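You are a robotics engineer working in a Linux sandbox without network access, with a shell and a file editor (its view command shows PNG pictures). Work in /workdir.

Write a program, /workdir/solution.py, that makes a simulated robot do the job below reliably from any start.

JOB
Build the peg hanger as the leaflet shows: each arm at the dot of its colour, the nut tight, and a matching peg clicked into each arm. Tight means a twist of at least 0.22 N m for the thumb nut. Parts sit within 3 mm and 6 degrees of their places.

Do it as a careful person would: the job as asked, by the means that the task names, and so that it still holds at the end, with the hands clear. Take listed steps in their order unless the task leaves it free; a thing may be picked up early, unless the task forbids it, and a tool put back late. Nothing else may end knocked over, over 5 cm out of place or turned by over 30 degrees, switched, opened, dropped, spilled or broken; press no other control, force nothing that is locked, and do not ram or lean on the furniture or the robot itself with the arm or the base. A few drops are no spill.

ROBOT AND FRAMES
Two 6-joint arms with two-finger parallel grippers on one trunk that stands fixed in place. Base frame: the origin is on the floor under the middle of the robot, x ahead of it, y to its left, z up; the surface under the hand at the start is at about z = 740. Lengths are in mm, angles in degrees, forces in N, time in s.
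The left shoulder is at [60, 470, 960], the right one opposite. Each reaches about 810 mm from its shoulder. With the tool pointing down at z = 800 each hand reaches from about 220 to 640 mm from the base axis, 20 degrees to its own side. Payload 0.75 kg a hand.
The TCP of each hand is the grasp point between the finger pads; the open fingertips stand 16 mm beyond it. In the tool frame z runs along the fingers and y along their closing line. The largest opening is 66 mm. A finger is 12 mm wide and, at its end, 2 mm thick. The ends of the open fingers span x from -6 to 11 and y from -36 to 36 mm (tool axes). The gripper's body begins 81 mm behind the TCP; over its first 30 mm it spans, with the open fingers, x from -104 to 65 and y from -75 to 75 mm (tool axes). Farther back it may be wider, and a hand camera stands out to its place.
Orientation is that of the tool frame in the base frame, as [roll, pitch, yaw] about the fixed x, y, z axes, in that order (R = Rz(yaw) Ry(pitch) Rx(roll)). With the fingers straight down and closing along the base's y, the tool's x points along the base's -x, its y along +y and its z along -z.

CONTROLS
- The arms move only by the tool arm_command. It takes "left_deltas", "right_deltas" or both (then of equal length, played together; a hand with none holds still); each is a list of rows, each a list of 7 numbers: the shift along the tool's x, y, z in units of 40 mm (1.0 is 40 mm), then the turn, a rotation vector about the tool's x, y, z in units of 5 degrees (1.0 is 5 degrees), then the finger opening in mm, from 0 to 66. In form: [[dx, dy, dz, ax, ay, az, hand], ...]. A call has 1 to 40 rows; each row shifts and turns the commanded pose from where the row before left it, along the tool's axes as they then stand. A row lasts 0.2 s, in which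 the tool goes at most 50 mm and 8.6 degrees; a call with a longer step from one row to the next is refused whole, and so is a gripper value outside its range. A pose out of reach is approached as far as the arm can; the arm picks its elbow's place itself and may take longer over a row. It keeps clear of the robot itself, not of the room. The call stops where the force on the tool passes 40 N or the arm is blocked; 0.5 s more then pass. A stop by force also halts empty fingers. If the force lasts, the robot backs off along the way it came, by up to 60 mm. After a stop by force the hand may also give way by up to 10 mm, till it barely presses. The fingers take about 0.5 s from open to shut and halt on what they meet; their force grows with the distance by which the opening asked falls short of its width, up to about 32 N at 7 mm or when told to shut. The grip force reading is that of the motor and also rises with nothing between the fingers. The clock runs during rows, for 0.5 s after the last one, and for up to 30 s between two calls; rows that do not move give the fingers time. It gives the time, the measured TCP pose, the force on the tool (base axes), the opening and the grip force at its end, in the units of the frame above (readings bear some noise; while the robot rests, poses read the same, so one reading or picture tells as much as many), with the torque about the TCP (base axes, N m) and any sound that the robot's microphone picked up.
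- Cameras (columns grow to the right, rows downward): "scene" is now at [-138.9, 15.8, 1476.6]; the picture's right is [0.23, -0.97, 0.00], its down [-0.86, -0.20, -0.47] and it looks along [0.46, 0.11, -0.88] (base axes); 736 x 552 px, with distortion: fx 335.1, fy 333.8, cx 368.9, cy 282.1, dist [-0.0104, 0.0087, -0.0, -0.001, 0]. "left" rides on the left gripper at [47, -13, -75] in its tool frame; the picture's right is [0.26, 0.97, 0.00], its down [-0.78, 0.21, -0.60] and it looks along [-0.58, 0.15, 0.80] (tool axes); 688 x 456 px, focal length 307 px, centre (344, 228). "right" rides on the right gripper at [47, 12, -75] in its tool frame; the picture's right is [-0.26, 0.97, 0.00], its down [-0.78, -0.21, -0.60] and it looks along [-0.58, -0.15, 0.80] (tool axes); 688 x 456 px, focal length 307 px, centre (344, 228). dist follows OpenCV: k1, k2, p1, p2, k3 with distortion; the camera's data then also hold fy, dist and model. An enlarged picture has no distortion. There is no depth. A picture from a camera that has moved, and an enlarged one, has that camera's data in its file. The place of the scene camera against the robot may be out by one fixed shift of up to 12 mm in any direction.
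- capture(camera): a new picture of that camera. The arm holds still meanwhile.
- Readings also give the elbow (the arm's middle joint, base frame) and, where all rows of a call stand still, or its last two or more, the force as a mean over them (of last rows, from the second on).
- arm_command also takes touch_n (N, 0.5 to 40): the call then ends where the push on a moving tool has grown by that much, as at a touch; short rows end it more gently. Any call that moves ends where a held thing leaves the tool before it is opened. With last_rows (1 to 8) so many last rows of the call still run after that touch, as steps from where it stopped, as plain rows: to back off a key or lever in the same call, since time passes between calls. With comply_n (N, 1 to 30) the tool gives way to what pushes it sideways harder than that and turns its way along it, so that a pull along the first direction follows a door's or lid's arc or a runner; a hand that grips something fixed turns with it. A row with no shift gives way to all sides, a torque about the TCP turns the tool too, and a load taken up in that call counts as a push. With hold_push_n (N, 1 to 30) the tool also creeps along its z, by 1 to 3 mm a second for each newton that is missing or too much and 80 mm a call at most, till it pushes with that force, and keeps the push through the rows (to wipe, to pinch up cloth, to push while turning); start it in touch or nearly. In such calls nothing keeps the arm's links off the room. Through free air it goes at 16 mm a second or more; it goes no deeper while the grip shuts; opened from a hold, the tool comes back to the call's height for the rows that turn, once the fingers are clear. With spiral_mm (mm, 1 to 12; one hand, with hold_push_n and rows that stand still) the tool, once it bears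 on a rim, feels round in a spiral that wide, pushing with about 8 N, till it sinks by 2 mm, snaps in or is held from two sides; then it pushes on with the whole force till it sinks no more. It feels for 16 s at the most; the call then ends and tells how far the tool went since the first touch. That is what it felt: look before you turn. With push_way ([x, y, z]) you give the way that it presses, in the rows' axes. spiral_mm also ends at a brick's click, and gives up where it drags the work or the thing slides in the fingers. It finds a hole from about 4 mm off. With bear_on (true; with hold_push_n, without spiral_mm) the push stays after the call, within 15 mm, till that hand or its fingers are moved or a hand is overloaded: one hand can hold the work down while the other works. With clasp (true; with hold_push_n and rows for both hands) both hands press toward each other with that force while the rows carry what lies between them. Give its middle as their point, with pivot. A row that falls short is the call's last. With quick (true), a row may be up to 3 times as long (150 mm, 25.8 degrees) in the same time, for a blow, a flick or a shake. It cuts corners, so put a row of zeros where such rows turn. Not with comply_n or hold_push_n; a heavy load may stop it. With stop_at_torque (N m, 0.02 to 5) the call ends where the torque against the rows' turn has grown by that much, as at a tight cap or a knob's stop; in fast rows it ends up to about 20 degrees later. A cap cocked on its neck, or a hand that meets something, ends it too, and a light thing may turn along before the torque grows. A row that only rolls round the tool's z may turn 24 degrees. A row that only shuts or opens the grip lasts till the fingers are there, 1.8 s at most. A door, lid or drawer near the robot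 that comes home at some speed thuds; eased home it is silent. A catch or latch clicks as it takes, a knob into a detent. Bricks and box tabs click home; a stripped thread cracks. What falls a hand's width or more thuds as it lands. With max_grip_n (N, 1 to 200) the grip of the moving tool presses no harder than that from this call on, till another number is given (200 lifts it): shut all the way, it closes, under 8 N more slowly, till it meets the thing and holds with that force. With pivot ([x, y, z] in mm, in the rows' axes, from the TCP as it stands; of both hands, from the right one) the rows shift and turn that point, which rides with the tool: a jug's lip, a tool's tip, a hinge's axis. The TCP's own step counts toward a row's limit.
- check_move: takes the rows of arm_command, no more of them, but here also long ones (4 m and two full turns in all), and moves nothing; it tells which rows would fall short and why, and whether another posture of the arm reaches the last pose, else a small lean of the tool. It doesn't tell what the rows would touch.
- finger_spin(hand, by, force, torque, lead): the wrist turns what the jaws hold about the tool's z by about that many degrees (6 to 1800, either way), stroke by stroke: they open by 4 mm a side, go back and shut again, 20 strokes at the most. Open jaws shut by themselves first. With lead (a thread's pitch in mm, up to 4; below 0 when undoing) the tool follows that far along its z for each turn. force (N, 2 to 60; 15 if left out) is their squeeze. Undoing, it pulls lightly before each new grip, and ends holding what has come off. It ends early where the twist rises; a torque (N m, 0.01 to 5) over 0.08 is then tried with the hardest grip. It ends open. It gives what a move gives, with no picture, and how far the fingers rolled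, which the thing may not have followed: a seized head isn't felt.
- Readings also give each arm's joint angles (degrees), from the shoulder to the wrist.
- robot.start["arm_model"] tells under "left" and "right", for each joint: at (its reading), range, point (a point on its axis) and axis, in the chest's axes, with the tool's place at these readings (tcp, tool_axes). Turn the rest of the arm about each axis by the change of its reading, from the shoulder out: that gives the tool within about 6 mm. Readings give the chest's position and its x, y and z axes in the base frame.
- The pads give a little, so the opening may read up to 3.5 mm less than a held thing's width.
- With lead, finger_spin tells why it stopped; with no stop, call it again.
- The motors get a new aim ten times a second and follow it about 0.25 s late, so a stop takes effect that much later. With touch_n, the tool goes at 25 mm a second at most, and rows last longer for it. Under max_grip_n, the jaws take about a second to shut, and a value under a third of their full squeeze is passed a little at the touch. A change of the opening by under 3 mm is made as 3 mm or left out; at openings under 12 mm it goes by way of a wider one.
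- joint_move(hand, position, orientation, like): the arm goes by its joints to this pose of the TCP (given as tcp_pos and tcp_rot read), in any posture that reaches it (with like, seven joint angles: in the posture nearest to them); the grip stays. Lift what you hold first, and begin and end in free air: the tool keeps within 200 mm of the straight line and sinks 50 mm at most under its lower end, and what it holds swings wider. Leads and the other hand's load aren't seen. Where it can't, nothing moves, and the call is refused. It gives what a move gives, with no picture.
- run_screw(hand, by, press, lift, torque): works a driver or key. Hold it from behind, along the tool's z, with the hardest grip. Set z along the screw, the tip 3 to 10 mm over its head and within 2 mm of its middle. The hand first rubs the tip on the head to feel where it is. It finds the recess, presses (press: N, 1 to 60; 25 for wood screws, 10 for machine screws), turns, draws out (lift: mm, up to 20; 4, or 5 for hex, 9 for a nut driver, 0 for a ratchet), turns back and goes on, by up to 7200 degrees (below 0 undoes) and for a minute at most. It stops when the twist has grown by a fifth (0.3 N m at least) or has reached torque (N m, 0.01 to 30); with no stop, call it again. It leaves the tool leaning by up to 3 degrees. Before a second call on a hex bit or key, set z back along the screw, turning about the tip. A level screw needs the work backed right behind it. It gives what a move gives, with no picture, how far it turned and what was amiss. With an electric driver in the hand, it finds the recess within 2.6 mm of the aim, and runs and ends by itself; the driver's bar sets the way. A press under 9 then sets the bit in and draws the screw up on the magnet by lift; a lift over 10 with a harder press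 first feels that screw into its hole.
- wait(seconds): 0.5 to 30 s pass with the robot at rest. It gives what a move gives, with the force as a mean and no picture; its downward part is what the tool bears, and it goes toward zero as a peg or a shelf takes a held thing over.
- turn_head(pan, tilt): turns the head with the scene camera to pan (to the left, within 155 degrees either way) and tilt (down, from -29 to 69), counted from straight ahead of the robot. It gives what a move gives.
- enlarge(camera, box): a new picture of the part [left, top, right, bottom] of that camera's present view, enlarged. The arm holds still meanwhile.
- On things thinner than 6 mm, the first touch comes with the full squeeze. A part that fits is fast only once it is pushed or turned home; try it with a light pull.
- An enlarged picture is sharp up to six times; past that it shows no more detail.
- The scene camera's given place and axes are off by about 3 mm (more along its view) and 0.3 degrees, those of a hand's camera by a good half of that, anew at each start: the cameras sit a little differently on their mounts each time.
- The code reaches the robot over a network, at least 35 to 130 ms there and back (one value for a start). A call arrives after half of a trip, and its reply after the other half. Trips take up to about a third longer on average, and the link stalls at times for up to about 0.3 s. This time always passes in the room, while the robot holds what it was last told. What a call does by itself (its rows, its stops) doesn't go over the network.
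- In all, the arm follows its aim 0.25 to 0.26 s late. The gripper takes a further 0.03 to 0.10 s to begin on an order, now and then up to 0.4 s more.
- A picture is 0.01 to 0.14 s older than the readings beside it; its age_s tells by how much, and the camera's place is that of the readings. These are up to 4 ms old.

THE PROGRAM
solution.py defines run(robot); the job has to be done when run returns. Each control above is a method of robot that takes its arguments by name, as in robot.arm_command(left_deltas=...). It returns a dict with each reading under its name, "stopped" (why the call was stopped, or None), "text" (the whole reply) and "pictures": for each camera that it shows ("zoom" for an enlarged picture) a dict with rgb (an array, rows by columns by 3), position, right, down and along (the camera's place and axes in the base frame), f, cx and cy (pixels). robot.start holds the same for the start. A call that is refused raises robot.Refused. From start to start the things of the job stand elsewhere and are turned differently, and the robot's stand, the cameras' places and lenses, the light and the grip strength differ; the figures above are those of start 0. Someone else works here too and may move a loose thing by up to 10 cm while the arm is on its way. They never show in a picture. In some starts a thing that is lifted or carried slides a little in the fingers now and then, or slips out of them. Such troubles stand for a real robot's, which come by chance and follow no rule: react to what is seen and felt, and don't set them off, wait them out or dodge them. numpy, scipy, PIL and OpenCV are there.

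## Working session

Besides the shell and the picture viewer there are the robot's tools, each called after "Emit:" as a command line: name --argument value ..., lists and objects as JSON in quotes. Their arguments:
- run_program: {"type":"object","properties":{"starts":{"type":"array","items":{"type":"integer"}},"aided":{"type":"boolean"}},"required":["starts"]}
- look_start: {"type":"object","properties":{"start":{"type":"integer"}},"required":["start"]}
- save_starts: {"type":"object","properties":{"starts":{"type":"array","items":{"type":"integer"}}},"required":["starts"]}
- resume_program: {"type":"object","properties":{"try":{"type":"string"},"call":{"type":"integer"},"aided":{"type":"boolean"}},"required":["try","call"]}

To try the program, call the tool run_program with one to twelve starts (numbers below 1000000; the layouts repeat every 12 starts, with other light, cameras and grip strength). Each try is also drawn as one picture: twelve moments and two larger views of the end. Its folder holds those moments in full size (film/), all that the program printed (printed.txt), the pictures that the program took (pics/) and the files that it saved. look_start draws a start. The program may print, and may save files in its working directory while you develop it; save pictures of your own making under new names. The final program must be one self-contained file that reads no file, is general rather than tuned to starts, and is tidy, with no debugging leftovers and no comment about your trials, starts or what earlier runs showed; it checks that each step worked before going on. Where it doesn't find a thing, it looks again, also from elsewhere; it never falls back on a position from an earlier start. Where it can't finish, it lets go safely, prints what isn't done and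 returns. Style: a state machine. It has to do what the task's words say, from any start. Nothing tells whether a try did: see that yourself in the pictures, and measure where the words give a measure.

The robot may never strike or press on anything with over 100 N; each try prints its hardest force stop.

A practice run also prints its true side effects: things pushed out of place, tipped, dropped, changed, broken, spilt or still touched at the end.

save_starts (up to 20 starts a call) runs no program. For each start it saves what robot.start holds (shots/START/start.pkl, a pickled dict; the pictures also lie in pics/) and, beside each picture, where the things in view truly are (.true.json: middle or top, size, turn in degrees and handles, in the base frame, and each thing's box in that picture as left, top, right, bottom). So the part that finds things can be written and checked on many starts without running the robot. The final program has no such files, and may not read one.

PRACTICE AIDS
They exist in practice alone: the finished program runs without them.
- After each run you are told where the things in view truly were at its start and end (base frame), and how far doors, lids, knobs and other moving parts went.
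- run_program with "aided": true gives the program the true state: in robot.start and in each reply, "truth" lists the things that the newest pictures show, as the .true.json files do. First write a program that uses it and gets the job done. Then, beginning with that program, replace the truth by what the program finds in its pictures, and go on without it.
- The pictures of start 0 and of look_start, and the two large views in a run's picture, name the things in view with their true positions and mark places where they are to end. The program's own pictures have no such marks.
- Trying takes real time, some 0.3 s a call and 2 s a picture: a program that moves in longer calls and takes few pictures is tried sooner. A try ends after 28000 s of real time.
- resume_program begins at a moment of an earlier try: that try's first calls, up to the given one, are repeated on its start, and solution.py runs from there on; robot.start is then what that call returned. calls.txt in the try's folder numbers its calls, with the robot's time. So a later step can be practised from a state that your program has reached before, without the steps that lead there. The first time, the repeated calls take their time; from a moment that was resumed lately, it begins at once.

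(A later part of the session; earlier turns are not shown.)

```bash
cd /workdir && ls && wc -l src/*.py && ls dev && ls tries 2>/dev/null | tail -30
```

```text
__pycache__
dev
m1.png
m2.png
m3.png
m_scene.png
pics
runs
shots
solution.py
src
src_v1
src_v2
start0
  124 src/00_head.py
  344 src/10_vision.py
   64 src/15_gripper.py
  142 src/20_parts.py
   33 src/25_room.py
   81 src/30_links.py
  131 src/35_finding.py
  262 src/40_hand.py
   79 src/45_eyes.py
  223 src/50_planning.py
  153 src/60_world.py
  410 src/70_job.py
 2046 total
_res.py
a1.py
a2.py
a3.py
a4.py
a5.py
a6.py
a7.py
ba0.py
base0.py
cal_arm.py
cal_arm2.py
cal_arm3.py
cal_hub.py
cal_hub2.py
cal_nut.py
cal_peg.py
cal_peg2.py
cal_peg3.py
cal_peg4.py
col0.py
common.py
crop.py
e1.py
e2.py
e3.py
e4.py
e5.py
e6.py
e7.py
ed.py
fr0.py
fr1.py
fr2.py
fr3.py
fr4.py
fr5.py
fr6.py
g1.py
kin1.py
kin1b.py
kin2.py
kin3.py
kin4.py
lg.sh
mk.sh
mkres.py
mont.py
rec.py
replay.py
rp.py
show.py
sx0.pkl
t1.py
t2.py
trace.py
v12.py
v13.py
v14.py
v15.py
v16.py
v17.py
v18.py
v19.py
v20.py
v21.py
v22.py
v23.py
v24.py
v25.py
x0.py
x1.py
x10.py
x2.py
x3.py
x4.py
x5.py
x6.py
x7.py
x8.py
x9.py
```

```bash
cd /workdir && cat src/70_job.py
```

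```text
# ---------------------------------------------------------------- the state machine

class Job:
    """Each state is a method that does one step, checks it and returns the next state.

    find_fixtures -> calibrate -> survey -> choose (-> search) -> take (-> set_down | hand_over) -> insert
    -> lower | screw -> tighten | click -> let_go -> check -> choose ... -> review -> finish.
    Any setback leads to recover, and from there to survey.
    """

    PATIENCE = 8
    TWIST = 0.55

    def __init__(self, robot):
        self.robot = robot
        self.hands = {side: Hand(robot, side) for side in ("left", "right")}
        self.eyes = Eyes(robot, self.hands)
        self.world = self.seat = self.part = self.attitude = self.rest = None
        self.holds, self.leave, self.failed = [], [], []
        self.setbacks, self.searched, self.tight = 0, False, False

    def run(self, state):
        while state:
            try:
                state = state()
            except (Setback, self.robot.Refused) as setback:
                print("Setback:", setback)
                self.setbacks += 1
                self.failed += [hold.key for hold in self.holds[:2]]
                state = self.recover if self.setbacks < self.PATIENCE and self.world else self.finish

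    # ------------------------------------------------------------ looking round

    def find_fixtures(self):
        for hand in self.hands.values():
            hand.anchor(hand.parking)
        for pan, tilt in ((0, 48), (0, 44), (6, 52), (-6, 52)):
            self.robot.turn_head(pan=pan, tilt=tilt)
            whole = self.eyes.capture("scene")
            view = self.eyes.zoom("scene", find_stand(whole)[None], 50)
            found = find_hub(view)
            if found:
                hub, colours = found
                fit = fit_shape([(view, [])], hub_shape(colours), hub, (15, 15, 15, 3, 3, 5))
                hub = self.eyes.calibrate(view, fit, fit.frame)
                self.world = World(self.eyes, self.hands, hub, colours, find_leaflet(whole, hub, [(stand_shape(), hub)]))
                return self.calibrate
        return self.finish

    def calibrate(self):
        """Look at the hub with each hand's camera from several postures, to learn where the hands truly are."""
        hub, room = self.world.hub, self.world.room()
        for hand in self.hands.values():
            for index, angles in enumerate([*self.viewpoints(hand), hand.parking]):
                hand.travel(room, angles, rest=2)
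                view = self.eyes.zoom(hand.side, hub.frame[None, :3, 3], 72 if index == 0 else 43)
                start = slide_search(view, hub.shape, hub.frame, 50 if index == 0 else 22)[0]
                fit = fit_shape([(view, [])], hub.shape, start, (15, 15, 15, 4, 4, 4))
                if fit.good(0.75):
                    hub.frame = self.world.stand.frame = self.eyes.calibrate(view, fit, hub.frame)
        return self.survey

    def viewpoints(self, hand):
        """Postures from which a hand's camera sees the hub, with the wrist turned in different ways."""
        middle = self.world.hub.frame[:3, 3]
        sight = self.eyes.seat(hand.side)[:3, 3], unit([-0.33, -0.08 * hand.links.sign, 0.94])
        for swing, least_tilt, spin, distance in ((0, 28, 0, 300), (28, 42, 0, 180), (15, 40, 60, 190),
                                                  (-15, 40, -60, 190), (-28, 42, 0, 170)):
            for tilt in range(least_tilt, least_tilt + 25, 3):
                axes = tool_axes(bearing(middle - hand.links.shoulder) + swing, tilt) @ rot_z(spin)
                place = middle - axes @ (sight[0] + distance * sight[1])
                angles = hand.links.solve(pose(axes, np.maximum(place, (0, -1000, HUB_TOP + 65))))
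                if hand.links.room(angles) > 2:
                    yield angles
                    break

    def survey(self):
        self.world.survey(1)
        self.world.survey(-1)
        return self.choose

    def search(self):
        """Look over the table again, from elsewhere, with the hands' cameras."""
        self.searched = True
        for hand in self.hands.values():
            for swing, reach in ((-10, 300), (22, 520), (42, 520), (55, 260)):
                azimuth = swing * hand.links.sign
                place = hand.links.shoulder + rot_z(azimuth) @ (reach, 0, 45)
                hand.travel(self.world.room(), hand.solve(pose(tool_axes(azimuth, 10), place)), rest=2)
                self.world.discover(self.eyes.capture(hand.side))
            hand.travel(self.world.room(), hand.parking)
        return self.survey

    def choose(self):
        """Pick a seat of the leaflet's present step, a part for it and the way to bring it there."""
        world = self.world
        empty = [seat for seat in world.seats if not seat.done]
        if world.nut.done and not self.tight:
            return self.spin
        if not empty:
            return self.review
        for self.seat in [seat for seat in empty if seat.step == empty[0].step]:
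            plans = [(*Planner(self.hands, world.room(part), part, self.failed).plan(*self.seat.goals()), part)
                     for part in world.loose if self.seat.takes(part)]
            _, holds, self.part = min(plans, key=lambda plan: plan[0], default=(0, None, None))
            if holds:
                self.holds = holds
                return self.take
        print(f"No {self.seat.name} is in sight and within reach.")
        return self.finish if self.searched else self.search

    # ------------------------------------------------------------ taking and regripping

    def standoff(self, hold):
        """A pose near a hold from which the hand's camera sees the part."""
        room, hand = self.world.room(), hold.hand
        for back, up in ((28, 22), (14, 32), (0, 45), (24, 45), (10, 60), (0, 80)):
            tool = backed(hold.tool, back, up)
            clearance = room.clearance(apply(tool, hand.gripper.cloud(hand.opening)), 2)
            if clearance > -3 and hand.links.room(hand.links.solve(tool)) > -2:
                break
        return tool

    def take(self):
        hold, part = self.holds[0], self.part
        hand = hold.hand
        hand.opening = min(hold.opening + 8, WIDEST)
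        standoff = self.standoff(hold)
        hand.travel(self.world.room(), hand.solve(raised(standoff, 15)), arrive=standoff)
        self.world.look_closely(hand, part)
        tool = hold.tool_at(part.frame)
        above = raised(tool, max(24, part.corners[:, 2].max() - tool[2, 3] + 20))
        hand.opening = hold.opening
        hand.follow(hand.line(hand.frame, above) + hand.line(above, raised(tool, 10), 8))
        hand.nudge(raised(tool, 4), PINCH)
        hand.steer(tool, PINCH, 1.0, 0.8)
        self.grasp(hand, hold.grip)
        return self.onward(self.way_out(hand))

    def grasp(self, hand, grip):
        """Shut the fingers on the part, which they centre and square between them."""
        part = self.part
        hand.set_fingers(0)
        if not -4.5 < hand.width - grip.width < 2:
            raise Setback(f"the {hand.side} hand missed the {part.name}")
        for other in self.hands.values():
            other.load = None
        hold = inverse(hand.frame) @ part.frame
        axes = turn_onto(hold[:3, :3] @ grip.frame[:3, 1], (0, 1, 0)) @ hold[:3, :3]
        hand.load, hand.hold = part, pose(axes, apply(hold, grip.point) * (1, 0, 1) - axes @ grip.point)
        part.frame = hand.frame @ hand.hold

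    def way_out(self, hand):
        """Tool poses that lift a load, drawing it out from under the stand's rim first if need be."""
        outward = (hand.load.corners - self.world.stand.frame[:3, 3]) * [1, 1, 0]
        nearest = outward[np.linalg.norm(outward, axis=1).argmin()]
        under = hand.load.middle[2] < TABLE + 25 and norm(nearest) < STAND_RADIUS + 16
        shift = unit(nearest) * (STAND_RADIUS + 18 - norm(nearest)) * under
        steps = [(0, 5), (0, 12), (0, 26), (1, 26), (1, 45), (1, 80)][:6 if isinstance(hand.load, Peg) else 5]
        return hand.reachable([shifted(hand.frame, shift * share + height * UP) for share, height in steps])

    def onward(self, leave):
        """The state that brings the held part to the next hold, leaving by some tool poses."""
        self.leave = leave
        if self.holds[1].frame[2, 3] < HUB_TOP + STAND_FLOOR:
            return self.set_down
        return self.insert if len(self.holds) == 2 else self.hand_over

    def carry(self, hand, frame):
        """Bring the load to a pose, from above."""
        tool = frame @ inverse(hand.hold)
        hand.travel(self.world.room(), hand.solve(raised(tool, 20)), self.leave, tool)

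    def release(self, hand, opening):
        hand.set_fingers(opening)
        hand.load = None

    def withdraw(self, hand):
        """Draw an empty hand clear and park it: back from a part in the air, else upward."""
        room = self.world.room()
        if hand.frame[2, 3] > HUB_TOP + 100:
            frames = [backed(hand.frame, back) for back in (8, 20, 50)]
        else:
            frames = [raised(hand.frame, height) for height in (6, 15, 45, 70)]
            if room.clearance(apply(frames[2], hand.gripper.cloud(hand.opening)), 2) > 0:
                frames.pop()
        hand.travel(room, hand.parking, hand.reachable(frames), rest=0)
        hand.anchor(hand.parking)

    def lay(self, hold):
        hand, part = hold.hand, hold.hand.load
        self.carry(hand, raised(hold.frame, 22))
        tool = hold.frame @ inverse(hand.hold)
        hand.follow(hand.line(hand.frame, raised(tool, 5), 8))
        hand.nudge(raised(tool, -2), PINCH, touching=True)
        self.release(hand, hold.grip.opening)
        part.frame = part.laid(hold.frame[:3, :3], 0, part.middle, TABLE)

    def set_down(self):
        """Lay the part on the table, to take it again with another grip."""
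        hand = self.holds[1].hand
        self.lay(self.holds[1])
        self.holds = self.holds[2:]
        if self.holds and self.holds[0].hand is hand:
            hand.follow(hand.line(hand.frame, raised(hand.frame, 45)))
        else:
            self.withdraw(hand)
        return self.take if self.holds else self.survey

    def hand_over(self):
        """Pass the part to the other hand in the air."""
        give, get = self.holds[1:3]
        giver, taker, part, room = give.hand, get.hand, self.part, self.world.room()
        giver.travel(room, giver.solve(give.frame @ inverse(giver.hold)), self.leave, rest=2)
        taker.opening = get.opening
        tool = get.tool_at(part.frame)
        taker.travel(room, taker.solve(backed(tool, 60)), arrive=backed(tool, 35))
        self.world.look_closely(taker, part)
        giver.hold, tool = inverse(giver.frame) @ part.frame, get.tool_at(part.frame)
        taker.follow(taker.line(taker.frame, backed(tool, 18)) + taker.line(backed(tool, 18), backed(tool, 3), 6))
        taker.steer(tool, PINCH, 0.8, 0.8)
        self.grasp(taker, get.grip)
        self.release(giver, give.opening)
        self.withdraw(giver)
        self.holds = self.holds[2:]
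        return self.onward([])

    # ------------------------------------------------------------ putting parts in

    def at_height(self, height):
        """The tool pose that holds the part in line with its seat, this high above its place."""
        hold = self.holds[1]
        frame = self.seat.frame @ pose(self.attitude, height * UP)
        return frame @ inverse(hold.hand.hold)

    def insert(self):
        """Line the part up over its seat by sight and lower it in; where it lands on the rim, feel for the hole."""
        hold, seat, part, room = self.holds[1], self.seat, self.part, self.world.room()
        hand, goal = hold.hand, inverse(seat.frame) @ hold.frame
        self.attitude, self.rest, hand.sounds = goal[:3, :3], goal[2, 3], ""
        self.carry(hand, seat.frame @ pose(self.attitude, (seat.entry + 16) * UP))
        for _ in range(4):
            self.world.locate(hand, seat)
            if room.hand_clearance(hand.gripper, self.at_height(self.rest), hand.width)[0] < -6:
                raise Setback(f"the {part.name} sits too askew in the {hand.side} hand")
            hand.follow(hand.line(hand.frame, self.at_height(seat.entry + 8), 6))
            hand.nudge(self.at_height(seat.entry + 5), hand.tip)
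            self.world.locate(hand, seat)
            hand.steer(self.at_height(seat.entry + 2), hand.tip, 0.6, 1.0, 3)
            for depth in (5, 7):
                if not seat.bites(part):
                    hand.nudge(self.at_height(seat.entry - depth), hand.tip, touching=True)
            if not seat.bites(part):
                hand.feel(2)
            if seat.bites(part):
                self.world.locate(hand, seat)
            if seat.bites(part) and seat.offset(part) < 2.5:
                return self.click if seat.kind is Peg else self.lower
            hand.follow(hand.line(hand.frame, raised(hand.frame, seat.entry + 14 - seat.gap(part)), 6))
        raise Setback(f"the {part.name} does not go in")

    def lower(self):
        hand = self.holds[1].hand
        for _ in range(5):
            gap = self.seat.gap(self.part)
            if gap > self.rest + 1.5:
                hand.nudge(self.at_height(max(gap - 10, self.rest - 2)), hand.tip, touching=True)
        return self.let_go

    def click(self):
        """Push a peg straight down, harder and harder, until it clicks."""
        hand, seat, part = self.holds[1].hand, self.seat, self.part
        if hand.adrift:
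            hand.anchor(hand.angles)
        for force in (5, 10, 15, 20, 25, 30):
            if "snap" in hand.sounds or seat.gap(part) < -3 or seat.offset(part) > 4:
                break
            if hand.exert(hand.solve(self.at_height(seat.gap(part) - 1)), hand.tip, force):
                raise Setback(f"the {part.name} has slid out of the {hand.side} hand")
        hand.exert(hand.angles, hand.tip, 0)
        return self.let_go

    def let_go(self):
        hold = self.holds[1]
        self.release(hold.hand, hold.opening)
        self.world.loose.remove(self.part)
        self.seat.part = self.part
        self.withdraw(hold.hand)
        return self.check

    def check(self):
        if self.seat.kind is Peg:
            self.world.realign()
        self.verify(self.seat)
        self.holds, self.failed, self.setbacks, self.searched = [], [], 0, False
        return self.choose

    def verify(self, seat):
        seen = self.world.inspect(seat)
        seat.done = seen and seat.holds(seat.part)
        if not seat.done:
            self.world.loose += [seat.part] * seen
            seat.part = None
            raise Setback(f"the {seat.name} is not home")

    # ------------------------------------------------------------ turning the nut

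    def stroke(self, hand, tilt):
        """The tool poses of a stroke that turns the nut clockwise by one lobe."""
        middle = self.world.nut.part.frame[:3, 3]
        azimuths = bearing(middle - hand.links.shoulder) + np.linspace(22.5, -22.5, 8)
        return np.array([upright(azimuth, middle) @ Grip((1, 0, 10), tool_axes(0, tilt), 0, 0).frame for azimuth in azimuths])

    def turner(self):
        """The hand and the tilt of its fingers that suit the strokes best."""
        def effort(way):
            return strain(way[0].links, way[0].links.solve(self.stroke(*way))).max() + abs(way[1] - 38) / 30

        return min(itertools.product(self.hands.values(), range(26, 55, 4)), key=effort)

    def spin(self):
        """Run the nut down with a fingertip that circles on its top."""
        (hand, tilt), seat = self.turner(), self.world.nut
        gap, top = seat.gap(seat.part), seat.frame[:3, 3] + Nut.HEIGHT * UP
        azimuth = bearing(top - hand.links.shoulder)
        axes = tool_axes(azimuth, tilt)
        tools = [pose(axes, top + rot_z(azimuth - 360 * turns) @ (11, 0, max(gap - Nut.PITCH * turns, 0)) - axes @ FINGERTIP)
                 for turns in np.arange(0, gap / Nut.PITCH + 1, 1 / 12)]
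        hand.opening = 0
        hand.travel(self.world.room(), hand.solve(raised(tools[0], 30)), arrive=raised(tools[0], 8))
        hand.steer(raised(tools[0], 2), FINGERTIP, 1.0, 1.5)
        hand.exert(hand.solve(tools[0]), FINGERTIP, 3)
        hand.move(hand.aims_along([hand.solve(tool) for tool in tools], hand.give(FINGERTIP, 6)))
        self.withdraw(hand)
        self.verify(seat)
        return self.spin if 1.5 < seat.gap(seat.part) < gap - 1.5 else self.tighten

    def tighten(self):
        """Turn the nut stroke by stroke, in small steps, until the wrist feels twice the twist that is asked."""
        (hand, tilt), seat = self.turner(), self.world.nut
        tools, twisted = self.stroke(hand, tilt), False
        hand.opening = 54
        hand.travel(self.world.room(), hand.solve(raised(tools[0], 30)), arrive=tools[0])
        for _ in range(16):
            hand.steer(tools[0], PINCH, 1.5, 1.5, 2)
            hand.set_fingers(0)
            if hand.width < 30:
                raise Setback(f"the {hand.side} hand missed the nut")
            for aim in hand.aims_along([hand.solve(tool) for tool in tools[1:]]):
                hand.move([aim])
                twisted = hand.moment[2] > self.TWIST
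                if twisted:
                    break
            hand.set_fingers(54)
            if twisted:
                break
            hand.follow([hand.solve(tool) for tool in tools[-2::-1]])
        self.withdraw(hand)
        self.world.realign()
        self.verify(seat)
        self.tight = twisted and seat.gap(seat.part) < 2.5
        if not self.tight:
            raise Setback("the nut is not tight")
        return self.choose

    def review(self):
        return self.finish

    # ------------------------------------------------------------ getting out of trouble

    def clear_hands(self):
        """Open the empty hands, put down what is still held, and park both."""
        for hand in sorted(self.hands.values(), key=lambda hand: hand.gripping):
            if hand.gripping:
                self.leave = self.way_out(hand)
                self.lay(Planner(self.hands, self.world.room(), hand.load).aside(hand))
            elif hand.opening == 0:
                if hand.load in self.world.loose:
                    self.world.loose.remove(hand.load)
                self.release(hand, min(hand.width + 12, WIDEST))
            if np.abs(hand.angles - hand.parking).max() > 5:
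                self.withdraw(hand)

    def recover(self):
        self.holds = []
        self.clear_hands()
        for seat in self.world.seats:
            if seat.part and not seat.done:
                self.verify(seat)
        return self.survey

    def finish(self):
        if self.world is None:
            print("Not done: the hub was not found, so nothing was built.")
            return None
        try:
            self.clear_hands()
        except (Setback, self.robot.Refused) as setback:
            print("Could not clear the hands:", setback)
        missing = [f"{seat.name} (step {seat.step})" for seat in self.world.seats if not seat.done]
        missing += ["tightening the nut (step 5)"] * (not self.tight)
        print("Not done: " + ", ".join(missing) if missing else "The peg hanger is built.")
        return None


def run(robot):
    job = Job(robot)
    job.run(job.find_fixtures)
```

```bash
cd /workdir && cat src/00_head.py src/40_hand.py src/45_eyes.py
```

```text
"""Build the peg hanger with two soft arms, guided by model-based vision."""
import copy
import itertools

import cv2
import numpy as np
from scipy.optimize import least_squares
from scipy.spatial import ConvexHull
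from scipy.spatial.transform import Rotation


# ---------------------------------------------------------------- rigid motions (mm, degrees)

def sin(angle):
    return np.sin(np.radians(angle))


def cos(angle):
    return np.cos(np.radians(angle))


def wrap(angle):
    return (angle + 180) % 360 - 180


def bearing(v):
    return np.degrees(np.arctan2(v[1], v[0]))


def norm(v):
    return float(np.linalg.norm(v))


def unit(v):
    return np.asarray(v, float) / np.maximum(np.linalg.norm(v, axis=-1, keepdims=True), 1e-9)


def angle_between(a, b):
    return np.degrees(np.arccos(np.clip(unit(a) @ unit(b), -1, 1)))


def rot(vector):
    return cv2.Rodrigues(np.radians(np.asarray(vector, float)))[0]


def unrot(matrix):
    return np.degrees(Rotation.from_matrix(matrix).as_rotvec())


def rot_x(angle):
    return rot([angle, 0, 0])


def rot_y(angle):
    return rot([0, angle, 0])


def rot_z(angle):
    return rot([0, 0, angle])


def pose(rotation=None, position=(0, 0, 0)):
    frame = np.eye(4)
    if rotation is not None:
        frame[:3, :3] = rotation
    frame[:3, 3] = position
    return frame


def inverse(frame):
    return pose(frame[:3, :3].T, -frame[:3, :3].T @ frame[:3, 3])


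def apply(frame, points):
    return np.asarray(points, float) @ frame[:3, :3].T + frame[:3, 3]


def apply_all(frames, points):
    return points @ np.swapaxes(frames[:, :3, :3], 1, 2) + frames[:, None, :3, 3]


def shifted(frame, shift):
    return pose(frame[:3, :3], frame[:3, 3] + shift)


def raised(frame, height):
    return shifted(frame, (0, 0, height))


def twist(frame):
    """Shift and rotation vector of a small motion."""
    return np.r_[frame[:3, 3], unrot(frame[:3, :3])]


def untwist(vector):
    return pose(rot(vector[3:]), vector[:3])


def heading(frame):
    return bearing(frame[:3, 0])


def lean_of(frame):
    return angle_between(frame[:3, 2], UP)


def upright(yaw, position):
    return pose(rot_z(yaw), position)


def turn_onto(a, b):
    """The smallest rotation that takes direction a to direction b."""
    return rot(unit(np.cross(a, b)) * angle_between(a, b))


def about(frame, sigmas):
    """The covariance of a part's pose whose six errors are independent in a frame given in the part's axes."""
    axes = frame[:3, :3]
    carry = np.block([[axes, np.radians(np.cross(frame[:3, 3], axes.T).T)], [np.zeros((3, 3)), axes]])
    return carry @ np.diag(np.square(sigmas)) @ carry.T


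UP = np.array([0.0, 0.0, 1.0])



# ---------------------------------------------------------------- driving one arm

class Setback(Exception):
    """A step did not work out; the state machine looks again and goes on from what it sees."""


def between(a, b, share):
    """The pose part of the way from a to b, along a straight line."""
    turn = rot(share * unrot(b[:3, :3] @ a[:3, :3].T))
    return pose(turn @ a[:3, :3], a[:3, 3] + share * (b[:3, 3] - a[:3, 3]))


def row_count(a, b, shift=47.0, turn=8.3):
    step = twist(inverse(a) @ b)
    return max(1, int(np.ceil(max(norm(step[:3]) / shift, norm(step[3:]) / turn))))


def backed(tool, back, up=0.0):
    """A tool pose drawn back along the fingers and lifted."""
    return shifted(tool, up * UP - back * tool[:3, 2])


class Hand:
    """One arm. Poses and joint angles are true ones: the readings corrected by the calibration.

    The joints are soft and stick, so the motors' `aim` leads them by a modelled lag plus a learnt `bias`.
    A stop or a row that falls short moves the aim by an unknown amount; the hand is then `adrift`.
    A held part is the `load`; `hold` is its pose in the tool frame.
    """

    STIFFNESS = np.array([43.0, 265.0, 227.0, 10.0, 37.0, 10.0])
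    REVERSAL_COST = np.array([0.2, 9.0, 4.0, 0.2, 0.3, 0.1])
    FOREARM = Shape([box((-32, 32), (-32, 32), (-20, Links.FOREARM + 20))])

    def __init__(self, robot, side):
        self.robot, self.side, self.gripper = robot, side, Gripper(side)
        self.model, self.links = Links(side), Links(side)
        self.offsets, self.bias, self.way = np.zeros((3, 6))
        self.opening, self.load, self.hold, self.sounds = WIDEST, None, None, ""
        self.read(robot.start)
        self.aim, self.adrift = self.model.forward(self.reading), True
        self.parking = self.model.solve(pose(tool_axes(55 * self.links.sign, 54), (400, -400 * self.links.sign, 1020)))

    def read(self, reply):
        """Take the joint readings, refined by the finer reading of the tool's pose."""
        angles = np.delete(reply[self.side + "_joint angles"], 2)
        axes = Rotation.from_euler("xyz", reply[self.side + "_tcp_rot"], degrees=True).as_matrix()
        frame, slopes = self.model.forward(angles), self.model.jacobian(angles)
        miss = np.r_[reply[self.side + "_tcp_pos"] - frame[:3, 3], unrot(axes @ frame[:3, :3].T)]
        weighted = slopes.T / np.repeat([0.1, 0.06], 3) ** 2
        self.reading = angles + np.linalg.solve(weighted @ slopes + np.eye(6) / 0.05 ** 2, weighted @ miss)
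        self.width = reply[self.side + "_grip_width"]
        self.force = np.array(reply[self.side + "_ft_force"])
        self.moment = np.array(reply[self.side + "_moment"])
        self.reply = reply
        self.sounds += str(reply.get("heard", ""))
        if self.load:
            self.load.frame = self.frame @ self.hold

    @property
    def angles(self):
        return self.reading + self.offsets

    @property
    def frame(self):
        return self.links.forward(self.angles)

    @property
    def bodies(self):
        forearm = self.FOREARM, self.links.chain(self.angles)[1]
        return self.gripper.bodies(self.frame, self.width + 1) + [forearm]

    @property
    def tip(self):
        """The leading point of the load, in the tool frame."""
        return apply(self.hold, self.load.tip)

    @property
    def gripping(self):
        return self.load is not None and self.opening == 0 and self.width > 4

    def correction(self, reading):
        """The motion that takes a pose as read to the true one."""
        return self.links.forward(reading + self.offsets) @ inverse(self.model.forward(reading))

    def solve(self, frame):
        angles = self.links.solve(frame)
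        if self.links.room(angles) < -8:
            raise Setback(f"the {self.side} hand cannot reach that far")
        return angles

    def send(self, aims, openings=None, **options):
        """Play motor aims, one row each or more where a step is too long. Returns why it stopped, or None."""
        rows = []
        for aim, opening in zip(aims, openings or [self.opening] * len(aims)):
            start, count = self.aim, row_count(self.aim, aim)
            for index in range(count):
                target = between(start, aim, (index + 1) / count)
                step = twist(inverse(self.aim) @ target).round(7)
                rows.append([*(step[:3] / 40).tolist(), *(step[3:] / 5).tolist(), float(opening)])
                self.aim, self.opening = target, opening
        stopped = None
        while rows and not stopped:
            self.read(self.robot.arm_command(**{self.side + "_deltas": rows[:40]}, **options))
            rows, stopped = rows[40:], self.reply["stopped"]
            self.adrift |= bool(stopped) or "out of reach" in self.reply["text"]
        if stopped:
            self.aim = self.model.forward(self.reading + 0.6 * self.links.lag(self.angles, 0))
        return stopped

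    def move(self, aims, openings=None, **options):
        stopped = self.send(aims, openings, **options)
        if stopped:
            raise Setback(f"the {self.side} hand was {stopped}")

    def aim_for(self, angles, way, extra=0):
        """The motor aim that brings the joints, moving that way, to these angles."""
        lead = angles - self.offsets + self.links.lag(angles, way) + self.bias + extra
        lead[2] = max(lead[2], Links.STRAIGHT + 8)
        return self.model.forward(lead)

    def learn(self, moved):
        """Update the bias from where the joints have come to rest in free air."""
        gap = self.model.solve(self.aim) - self.reading
        low, high = gap - self.links.lag(self.angles, 1), gap - self.links.lag(self.angles, -1)
        at_edge = (np.abs(self.way) == 1) & (moved * self.way > 0.03)
        self.bias = np.nan_to_num(np.where(at_edge, np.where(self.way > 0, low, high), np.clip(self.bias, low, high)))

    def aims_along(self, path, extra=0):
        self.bias, aims = np.zeros(6), []
        for previous, angles in zip([self.angles] + path, path):
            self.way = np.clip((angles - previous) / 0.12, -1, 1)
            aims.append(self.aim_for(angles, self.way, extra))
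        return aims

    def follow(self, path, rest=0):
        """Move through free air along a path of joint angles."""
        aims = self.aims_along(path)
        self.move(aims + aims[-1:] * rest)
        self.learn(self.way)
        if self.adrift or np.abs(self.bias).max() > 2.5:
            self.anchor(path[-1])

    def line(self, start, goal, step=20.0):
        """Joint angles along the straight line between two poses."""
        count = row_count(start, goal, step, step / 4)
        return [self.solve(between(start, goal, (index + 1) / count)) for index in range(count)]

    def spaced(self, path):
        """A dense path of joint angles, thinned out to one point a row."""
        frames = self.links.forward(path)
        shifts = np.linalg.norm(np.diff(frames[:, :3, 3], axis=0), axis=1)
        turned = np.degrees(np.linalg.norm(np.diff(frames[:, :3, :3], axis=0), axis=(1, 2)) / np.sqrt(2))
        rows = np.r_[0, np.cumsum(np.max([shifts / 44, turned / 7.8, np.abs(np.diff(path, axis=0)).max(1) / 12], 0))]
        marks = np.linspace(0, rows[-1], int(rows[-1]) + 2)[1:]
        return list(np.column_stack([np.interp(marks, rows, joint) for joint in path.T]))

    def route(self, room, start, goal):
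        """A path between two postures that arches over the obstacles, with whatever the hand holds."""
        cloud = self.gripper.cloud(max(self.opening, self.width))
        if self.load:
            cloud = np.vstack([cloud, apply(self.hold, self.load.points)])
        shares = np.linspace(0, 1, 49)[:, None]
        best, best_clearance = None, -np.inf
        for arch, delay in ((0, 0), (4, 0), (9, 0.5), (15, 0.8), (22, 1), (32, 1)):
            path = start + (shares - delay * sin(360 * shares) / (2 * np.pi)) * (goal - start)
            path[:, 1] -= arch * sin(180 * shares[:, 0])
            frames = self.links.forward(path)
            points, places = apply_all(frames, cloud), frames[:, :3, 3]
            close = np.linalg.norm(places[:, None] - places[[0, -1]], axis=2).min(1) < 25
            clearance = np.where(close, room.clearance(points, 0) + 1, room.clearance(points, 2))[1:-1].min()
            if clearance > best_clearance:
                best, best_clearance = path, clearance
            if clearance > 0:
                break
        if best_clearance < -10:
            raise Setback(f"the {self.side} hand has no clear way")
        return self.spaced(best)

    def travel(self, room, goal, leave=(), arrive=None, rest=1):
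        """Go through the tool poses `leave`, over to the posture `goal`, and straight on to the pose `arrive`."""
        path = [self.angles]
        for frame in leave:
            path += self.line(self.links.forward(path[-1]), frame)
        if self.adrift and leave:
            self.follow(path[1:])
            path = [self.angles]
        path += self.route(room, path[-1], goal)
        if arrive is not None:
            path += self.line(self.links.forward(goal), arrive, 15)
        self.follow(path[1:], rest)

    def reachable(self, frames):
        return [frame for frame in frames if self.links.room(self.links.solve(frame)) > -6]

    def anchor(self, angles):
        """Go to joint angles in free air by an absolute move, which also tells where the motors' aim is."""
        self.bias, self.way = np.zeros((2, 6))
        aim = self.aim_for(angles, self.way)
        self.read(self.robot.joint_move(
            hand=self.side, position=aim[:3, 3].tolist(), like=np.insert(angles, 2, 0).tolist(),
            orientation=Rotation.from_matrix(aim[:3, :3]).as_euler("xyz", degrees=True).tolist()))
        self.aim, self.adrift = aim, False

    def slopes_at(self, point):
        """The Jacobian of a point of the tool."""
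        slopes = self.links.jacobian(self.angles)
        slopes[:3] += np.radians(np.cross(slopes[3:].T, self.frame[:3, :3] @ point).T)
        return slopes

    def miss(self, goal, point):
        return np.r_[apply(goal, point) - apply(self.frame, point), unrot(goal[:3, :3] @ self.frame[:3, :3].T)]

    def nudge(self, goal, point, touching=False):
        """One small step that brings a point of the tool to its place in a goal pose.

        The big joints stick most, so they turn back only where the others cannot make up for them.
        """
        slack = np.array([0.25, 0.25, 0.8, 0.7, 0.7, 0.7])
        slopes, miss = self.slopes_at(point) / slack[:, None], self.miss(goal, point) / slack
        options = []
        for frozen in ([], [1], [2], [1, 2]):
            free = slopes * ~np.isin(np.arange(6), frozen)
            step = np.linalg.solve(free.T @ free + 0.05 * np.eye(6), free.T @ miss)
            options.append((norm(slopes @ step - miss) ** 2 + self.REVERSAL_COST @ (step * self.way < -0.02), step))
        step = min(options, key=lambda option: option[0])[1]
        self.way = np.where(np.abs(step) > 0.02, np.sign(step), self.way)
        before = self.angles
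        self.move([self.aim_for(before + step, self.way)])
        if not touching:
            self.learn(self.angles - before)

    def steer(self, goal, point, level, height, tries=4):
        """Nudge until a point is within a level distance and a height of its place. Returns whether it is."""
        for remaining in range(tries, -1, -1):
            miss = self.miss(goal, point)
            if norm(miss[:2]) < level and abs(miss[2]) < height and norm(miss[3:]) < 2:
                return True
            if remaining:
                self.nudge(goal, point)
        return False

    def give(self, point, force):
        """How far the joints yield while a point of the tool pushes down with a force."""
        return np.degrees(-force * np.degrees(0.001) * self.slopes_at(point)[2] / self.STIFFNESS)

    def exert(self, angles, point, force):
        """Aim so far beyond a posture that a point of the tool pushes down there. Returns why it stopped, or None."""
        extra = self.give(point, force)
        self.way = np.clip(extra / 0.15, -1, 1)
        goal = self.aim_for(angles, self.way, extra)
        return self.send([between(self.aim, goal, 0.5), goal])

    def feel(self, force):
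        """Press the load on a rim and feel round for the hole."""
        self.send([self.aim] * 2, hold_push_n=force, spiral_mm=4, push_way=(-UP @ self.aim[:3, :3]).tolist())
        self.adrift = True

    def set_fingers(self, opening, **options):
        self.move([self.aim], [opening], **options)


# ---------------------------------------------------------------- cameras and their calibration

class Eyes:
    """Takes pictures with calibrated camera poses. All cameras are calibrated together on views of the hub."""

    CAMERAS = ("scene", "left", "right")

    def __init__(self, robot, hands):
        self.robot, self.hands = robot, hands
        self.mounts = {camera: np.eye(4) for camera in self.CAMERAS}
        self.lenses = {camera: View(robot.start["pictures"][camera]) for camera in self.CAMERAS}
        self.seats = {side: inverse(hand.frame) @ self.lenses[side].frame for side, hand in hands.items()}
        self.sightings, self.known = [], np.zeros((7, 6))

    def place(self, camera, given, reading):
        correction = self.hands[camera].correction(reading) if camera in self.hands else np.eye(4)
        return correction @ given @ self.mounts[camera]

    def view(self, camera, picture):
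        view = View(picture)
        view.camera, view.given = camera, view.frame
        view.reading = self.hands[camera].reading if camera in self.hands else None
        view.frame = self.place(camera, view.given, view.reading)
        return view

    def seat(self, side):
        """A hand camera's pose in its tool frame."""
        return self.seats[side] @ self.mounts[side]

    def capture(self, camera):
        self.lenses[camera] = self.view(camera, self.robot.capture(camera=camera)["pictures"][camera])
        return self.lenses[camera]

    def outlook(self, camera, tool=None):
        """The whole view that a camera has now, or would have at a tool pose, without taking a picture."""
        lens = copy.copy(self.lenses[camera])
        if camera in self.hands:
            lens.frame = (self.hands[camera].frame if tool is None else tool) @ self.seat(camera)
        else:
            lens.frame = self.place(camera, lens.given, None)
        return lens

    def zoom(self, camera, points, margin):
        """An enlarged picture that shows the points and a margin in millimetres round them."""
        lens = self.outlook(camera)
        size = np.array([lens.width, lens.height], float)
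        pixels = np.clip(lens.pixels(points), 0, size)
        low, high = pixels.min(0), pixels.max(0)
        half = size * np.clip(((high - low + 2 * margin * lens.scale(points.mean(0))) / size).max(), 1 / 6, 1) / 2
        middle = np.clip((low + high) / 2, half, size - half)
        reply = self.robot.enlarge(camera=camera, box=np.r_[middle - half, middle + half].round(1).tolist())
        return self.view(camera, reply["pictures"]["zoom"])

    def calibrate(self, view, fit, hub):
        """Add a sighting of the hub and solve for all offsets again. Returns the hub's pose."""
        weight = np.linalg.cholesky(np.linalg.inv(fit.covariance + np.diag(np.repeat([0.2, 0.03], 3) ** 2))).T
        self.sightings.append((view.camera, view.given, view.reading, inverse(view.frame) @ fit.frame, weight))
        level = upright(heading(hub), (hub[0, 3], hub[1, 3], HUB_TOP))
        joints, mount = [0.6, 0.6, 0.6, 2, 2, 2], [1.2, 1.2, 2.5, 0.17, 0.17, 0.17]
        spread = np.array([joints, joints, [2.5] * 6, [7, 7, 7, 0.3, 0.3, 0.3], mount, mount, [99, 99, 0.2, 0.1, 0.1, 99]])

        def misses(values):
            self.known = values.reshape(7, 6).copy()
            for hand, offsets, shift in zip(self.hands.values(), self.known, self.known[2].reshape(2, 3)):
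                hand.offsets, hand.links.shoulder = offsets, hand.model.shoulder + shift
            self.mounts = dict(zip(self.CAMERAS, map(untwist, self.known[3:6])))
            return np.concatenate([values / spread.ravel()] + [
                weight @ twist(inverse(self.place(camera, given, reading) @ seen) @ level @ untwist(self.known[6]))
                for camera, given, reading, seen, weight in self.sightings])

        values = np.r_[self.known[:6].ravel(), twist(inverse(level) @ hub)]
        miss = misses(values)
        slopes = np.column_stack([(misses(values + step) - miss) * 100 for step in np.eye(len(values)) * 0.01])
        for _ in range(3):
            values = values - np.linalg.lstsq(slopes, misses(values), rcond=None)[0]
        misses(values)
        return level @ untwist(self.known[6])
```

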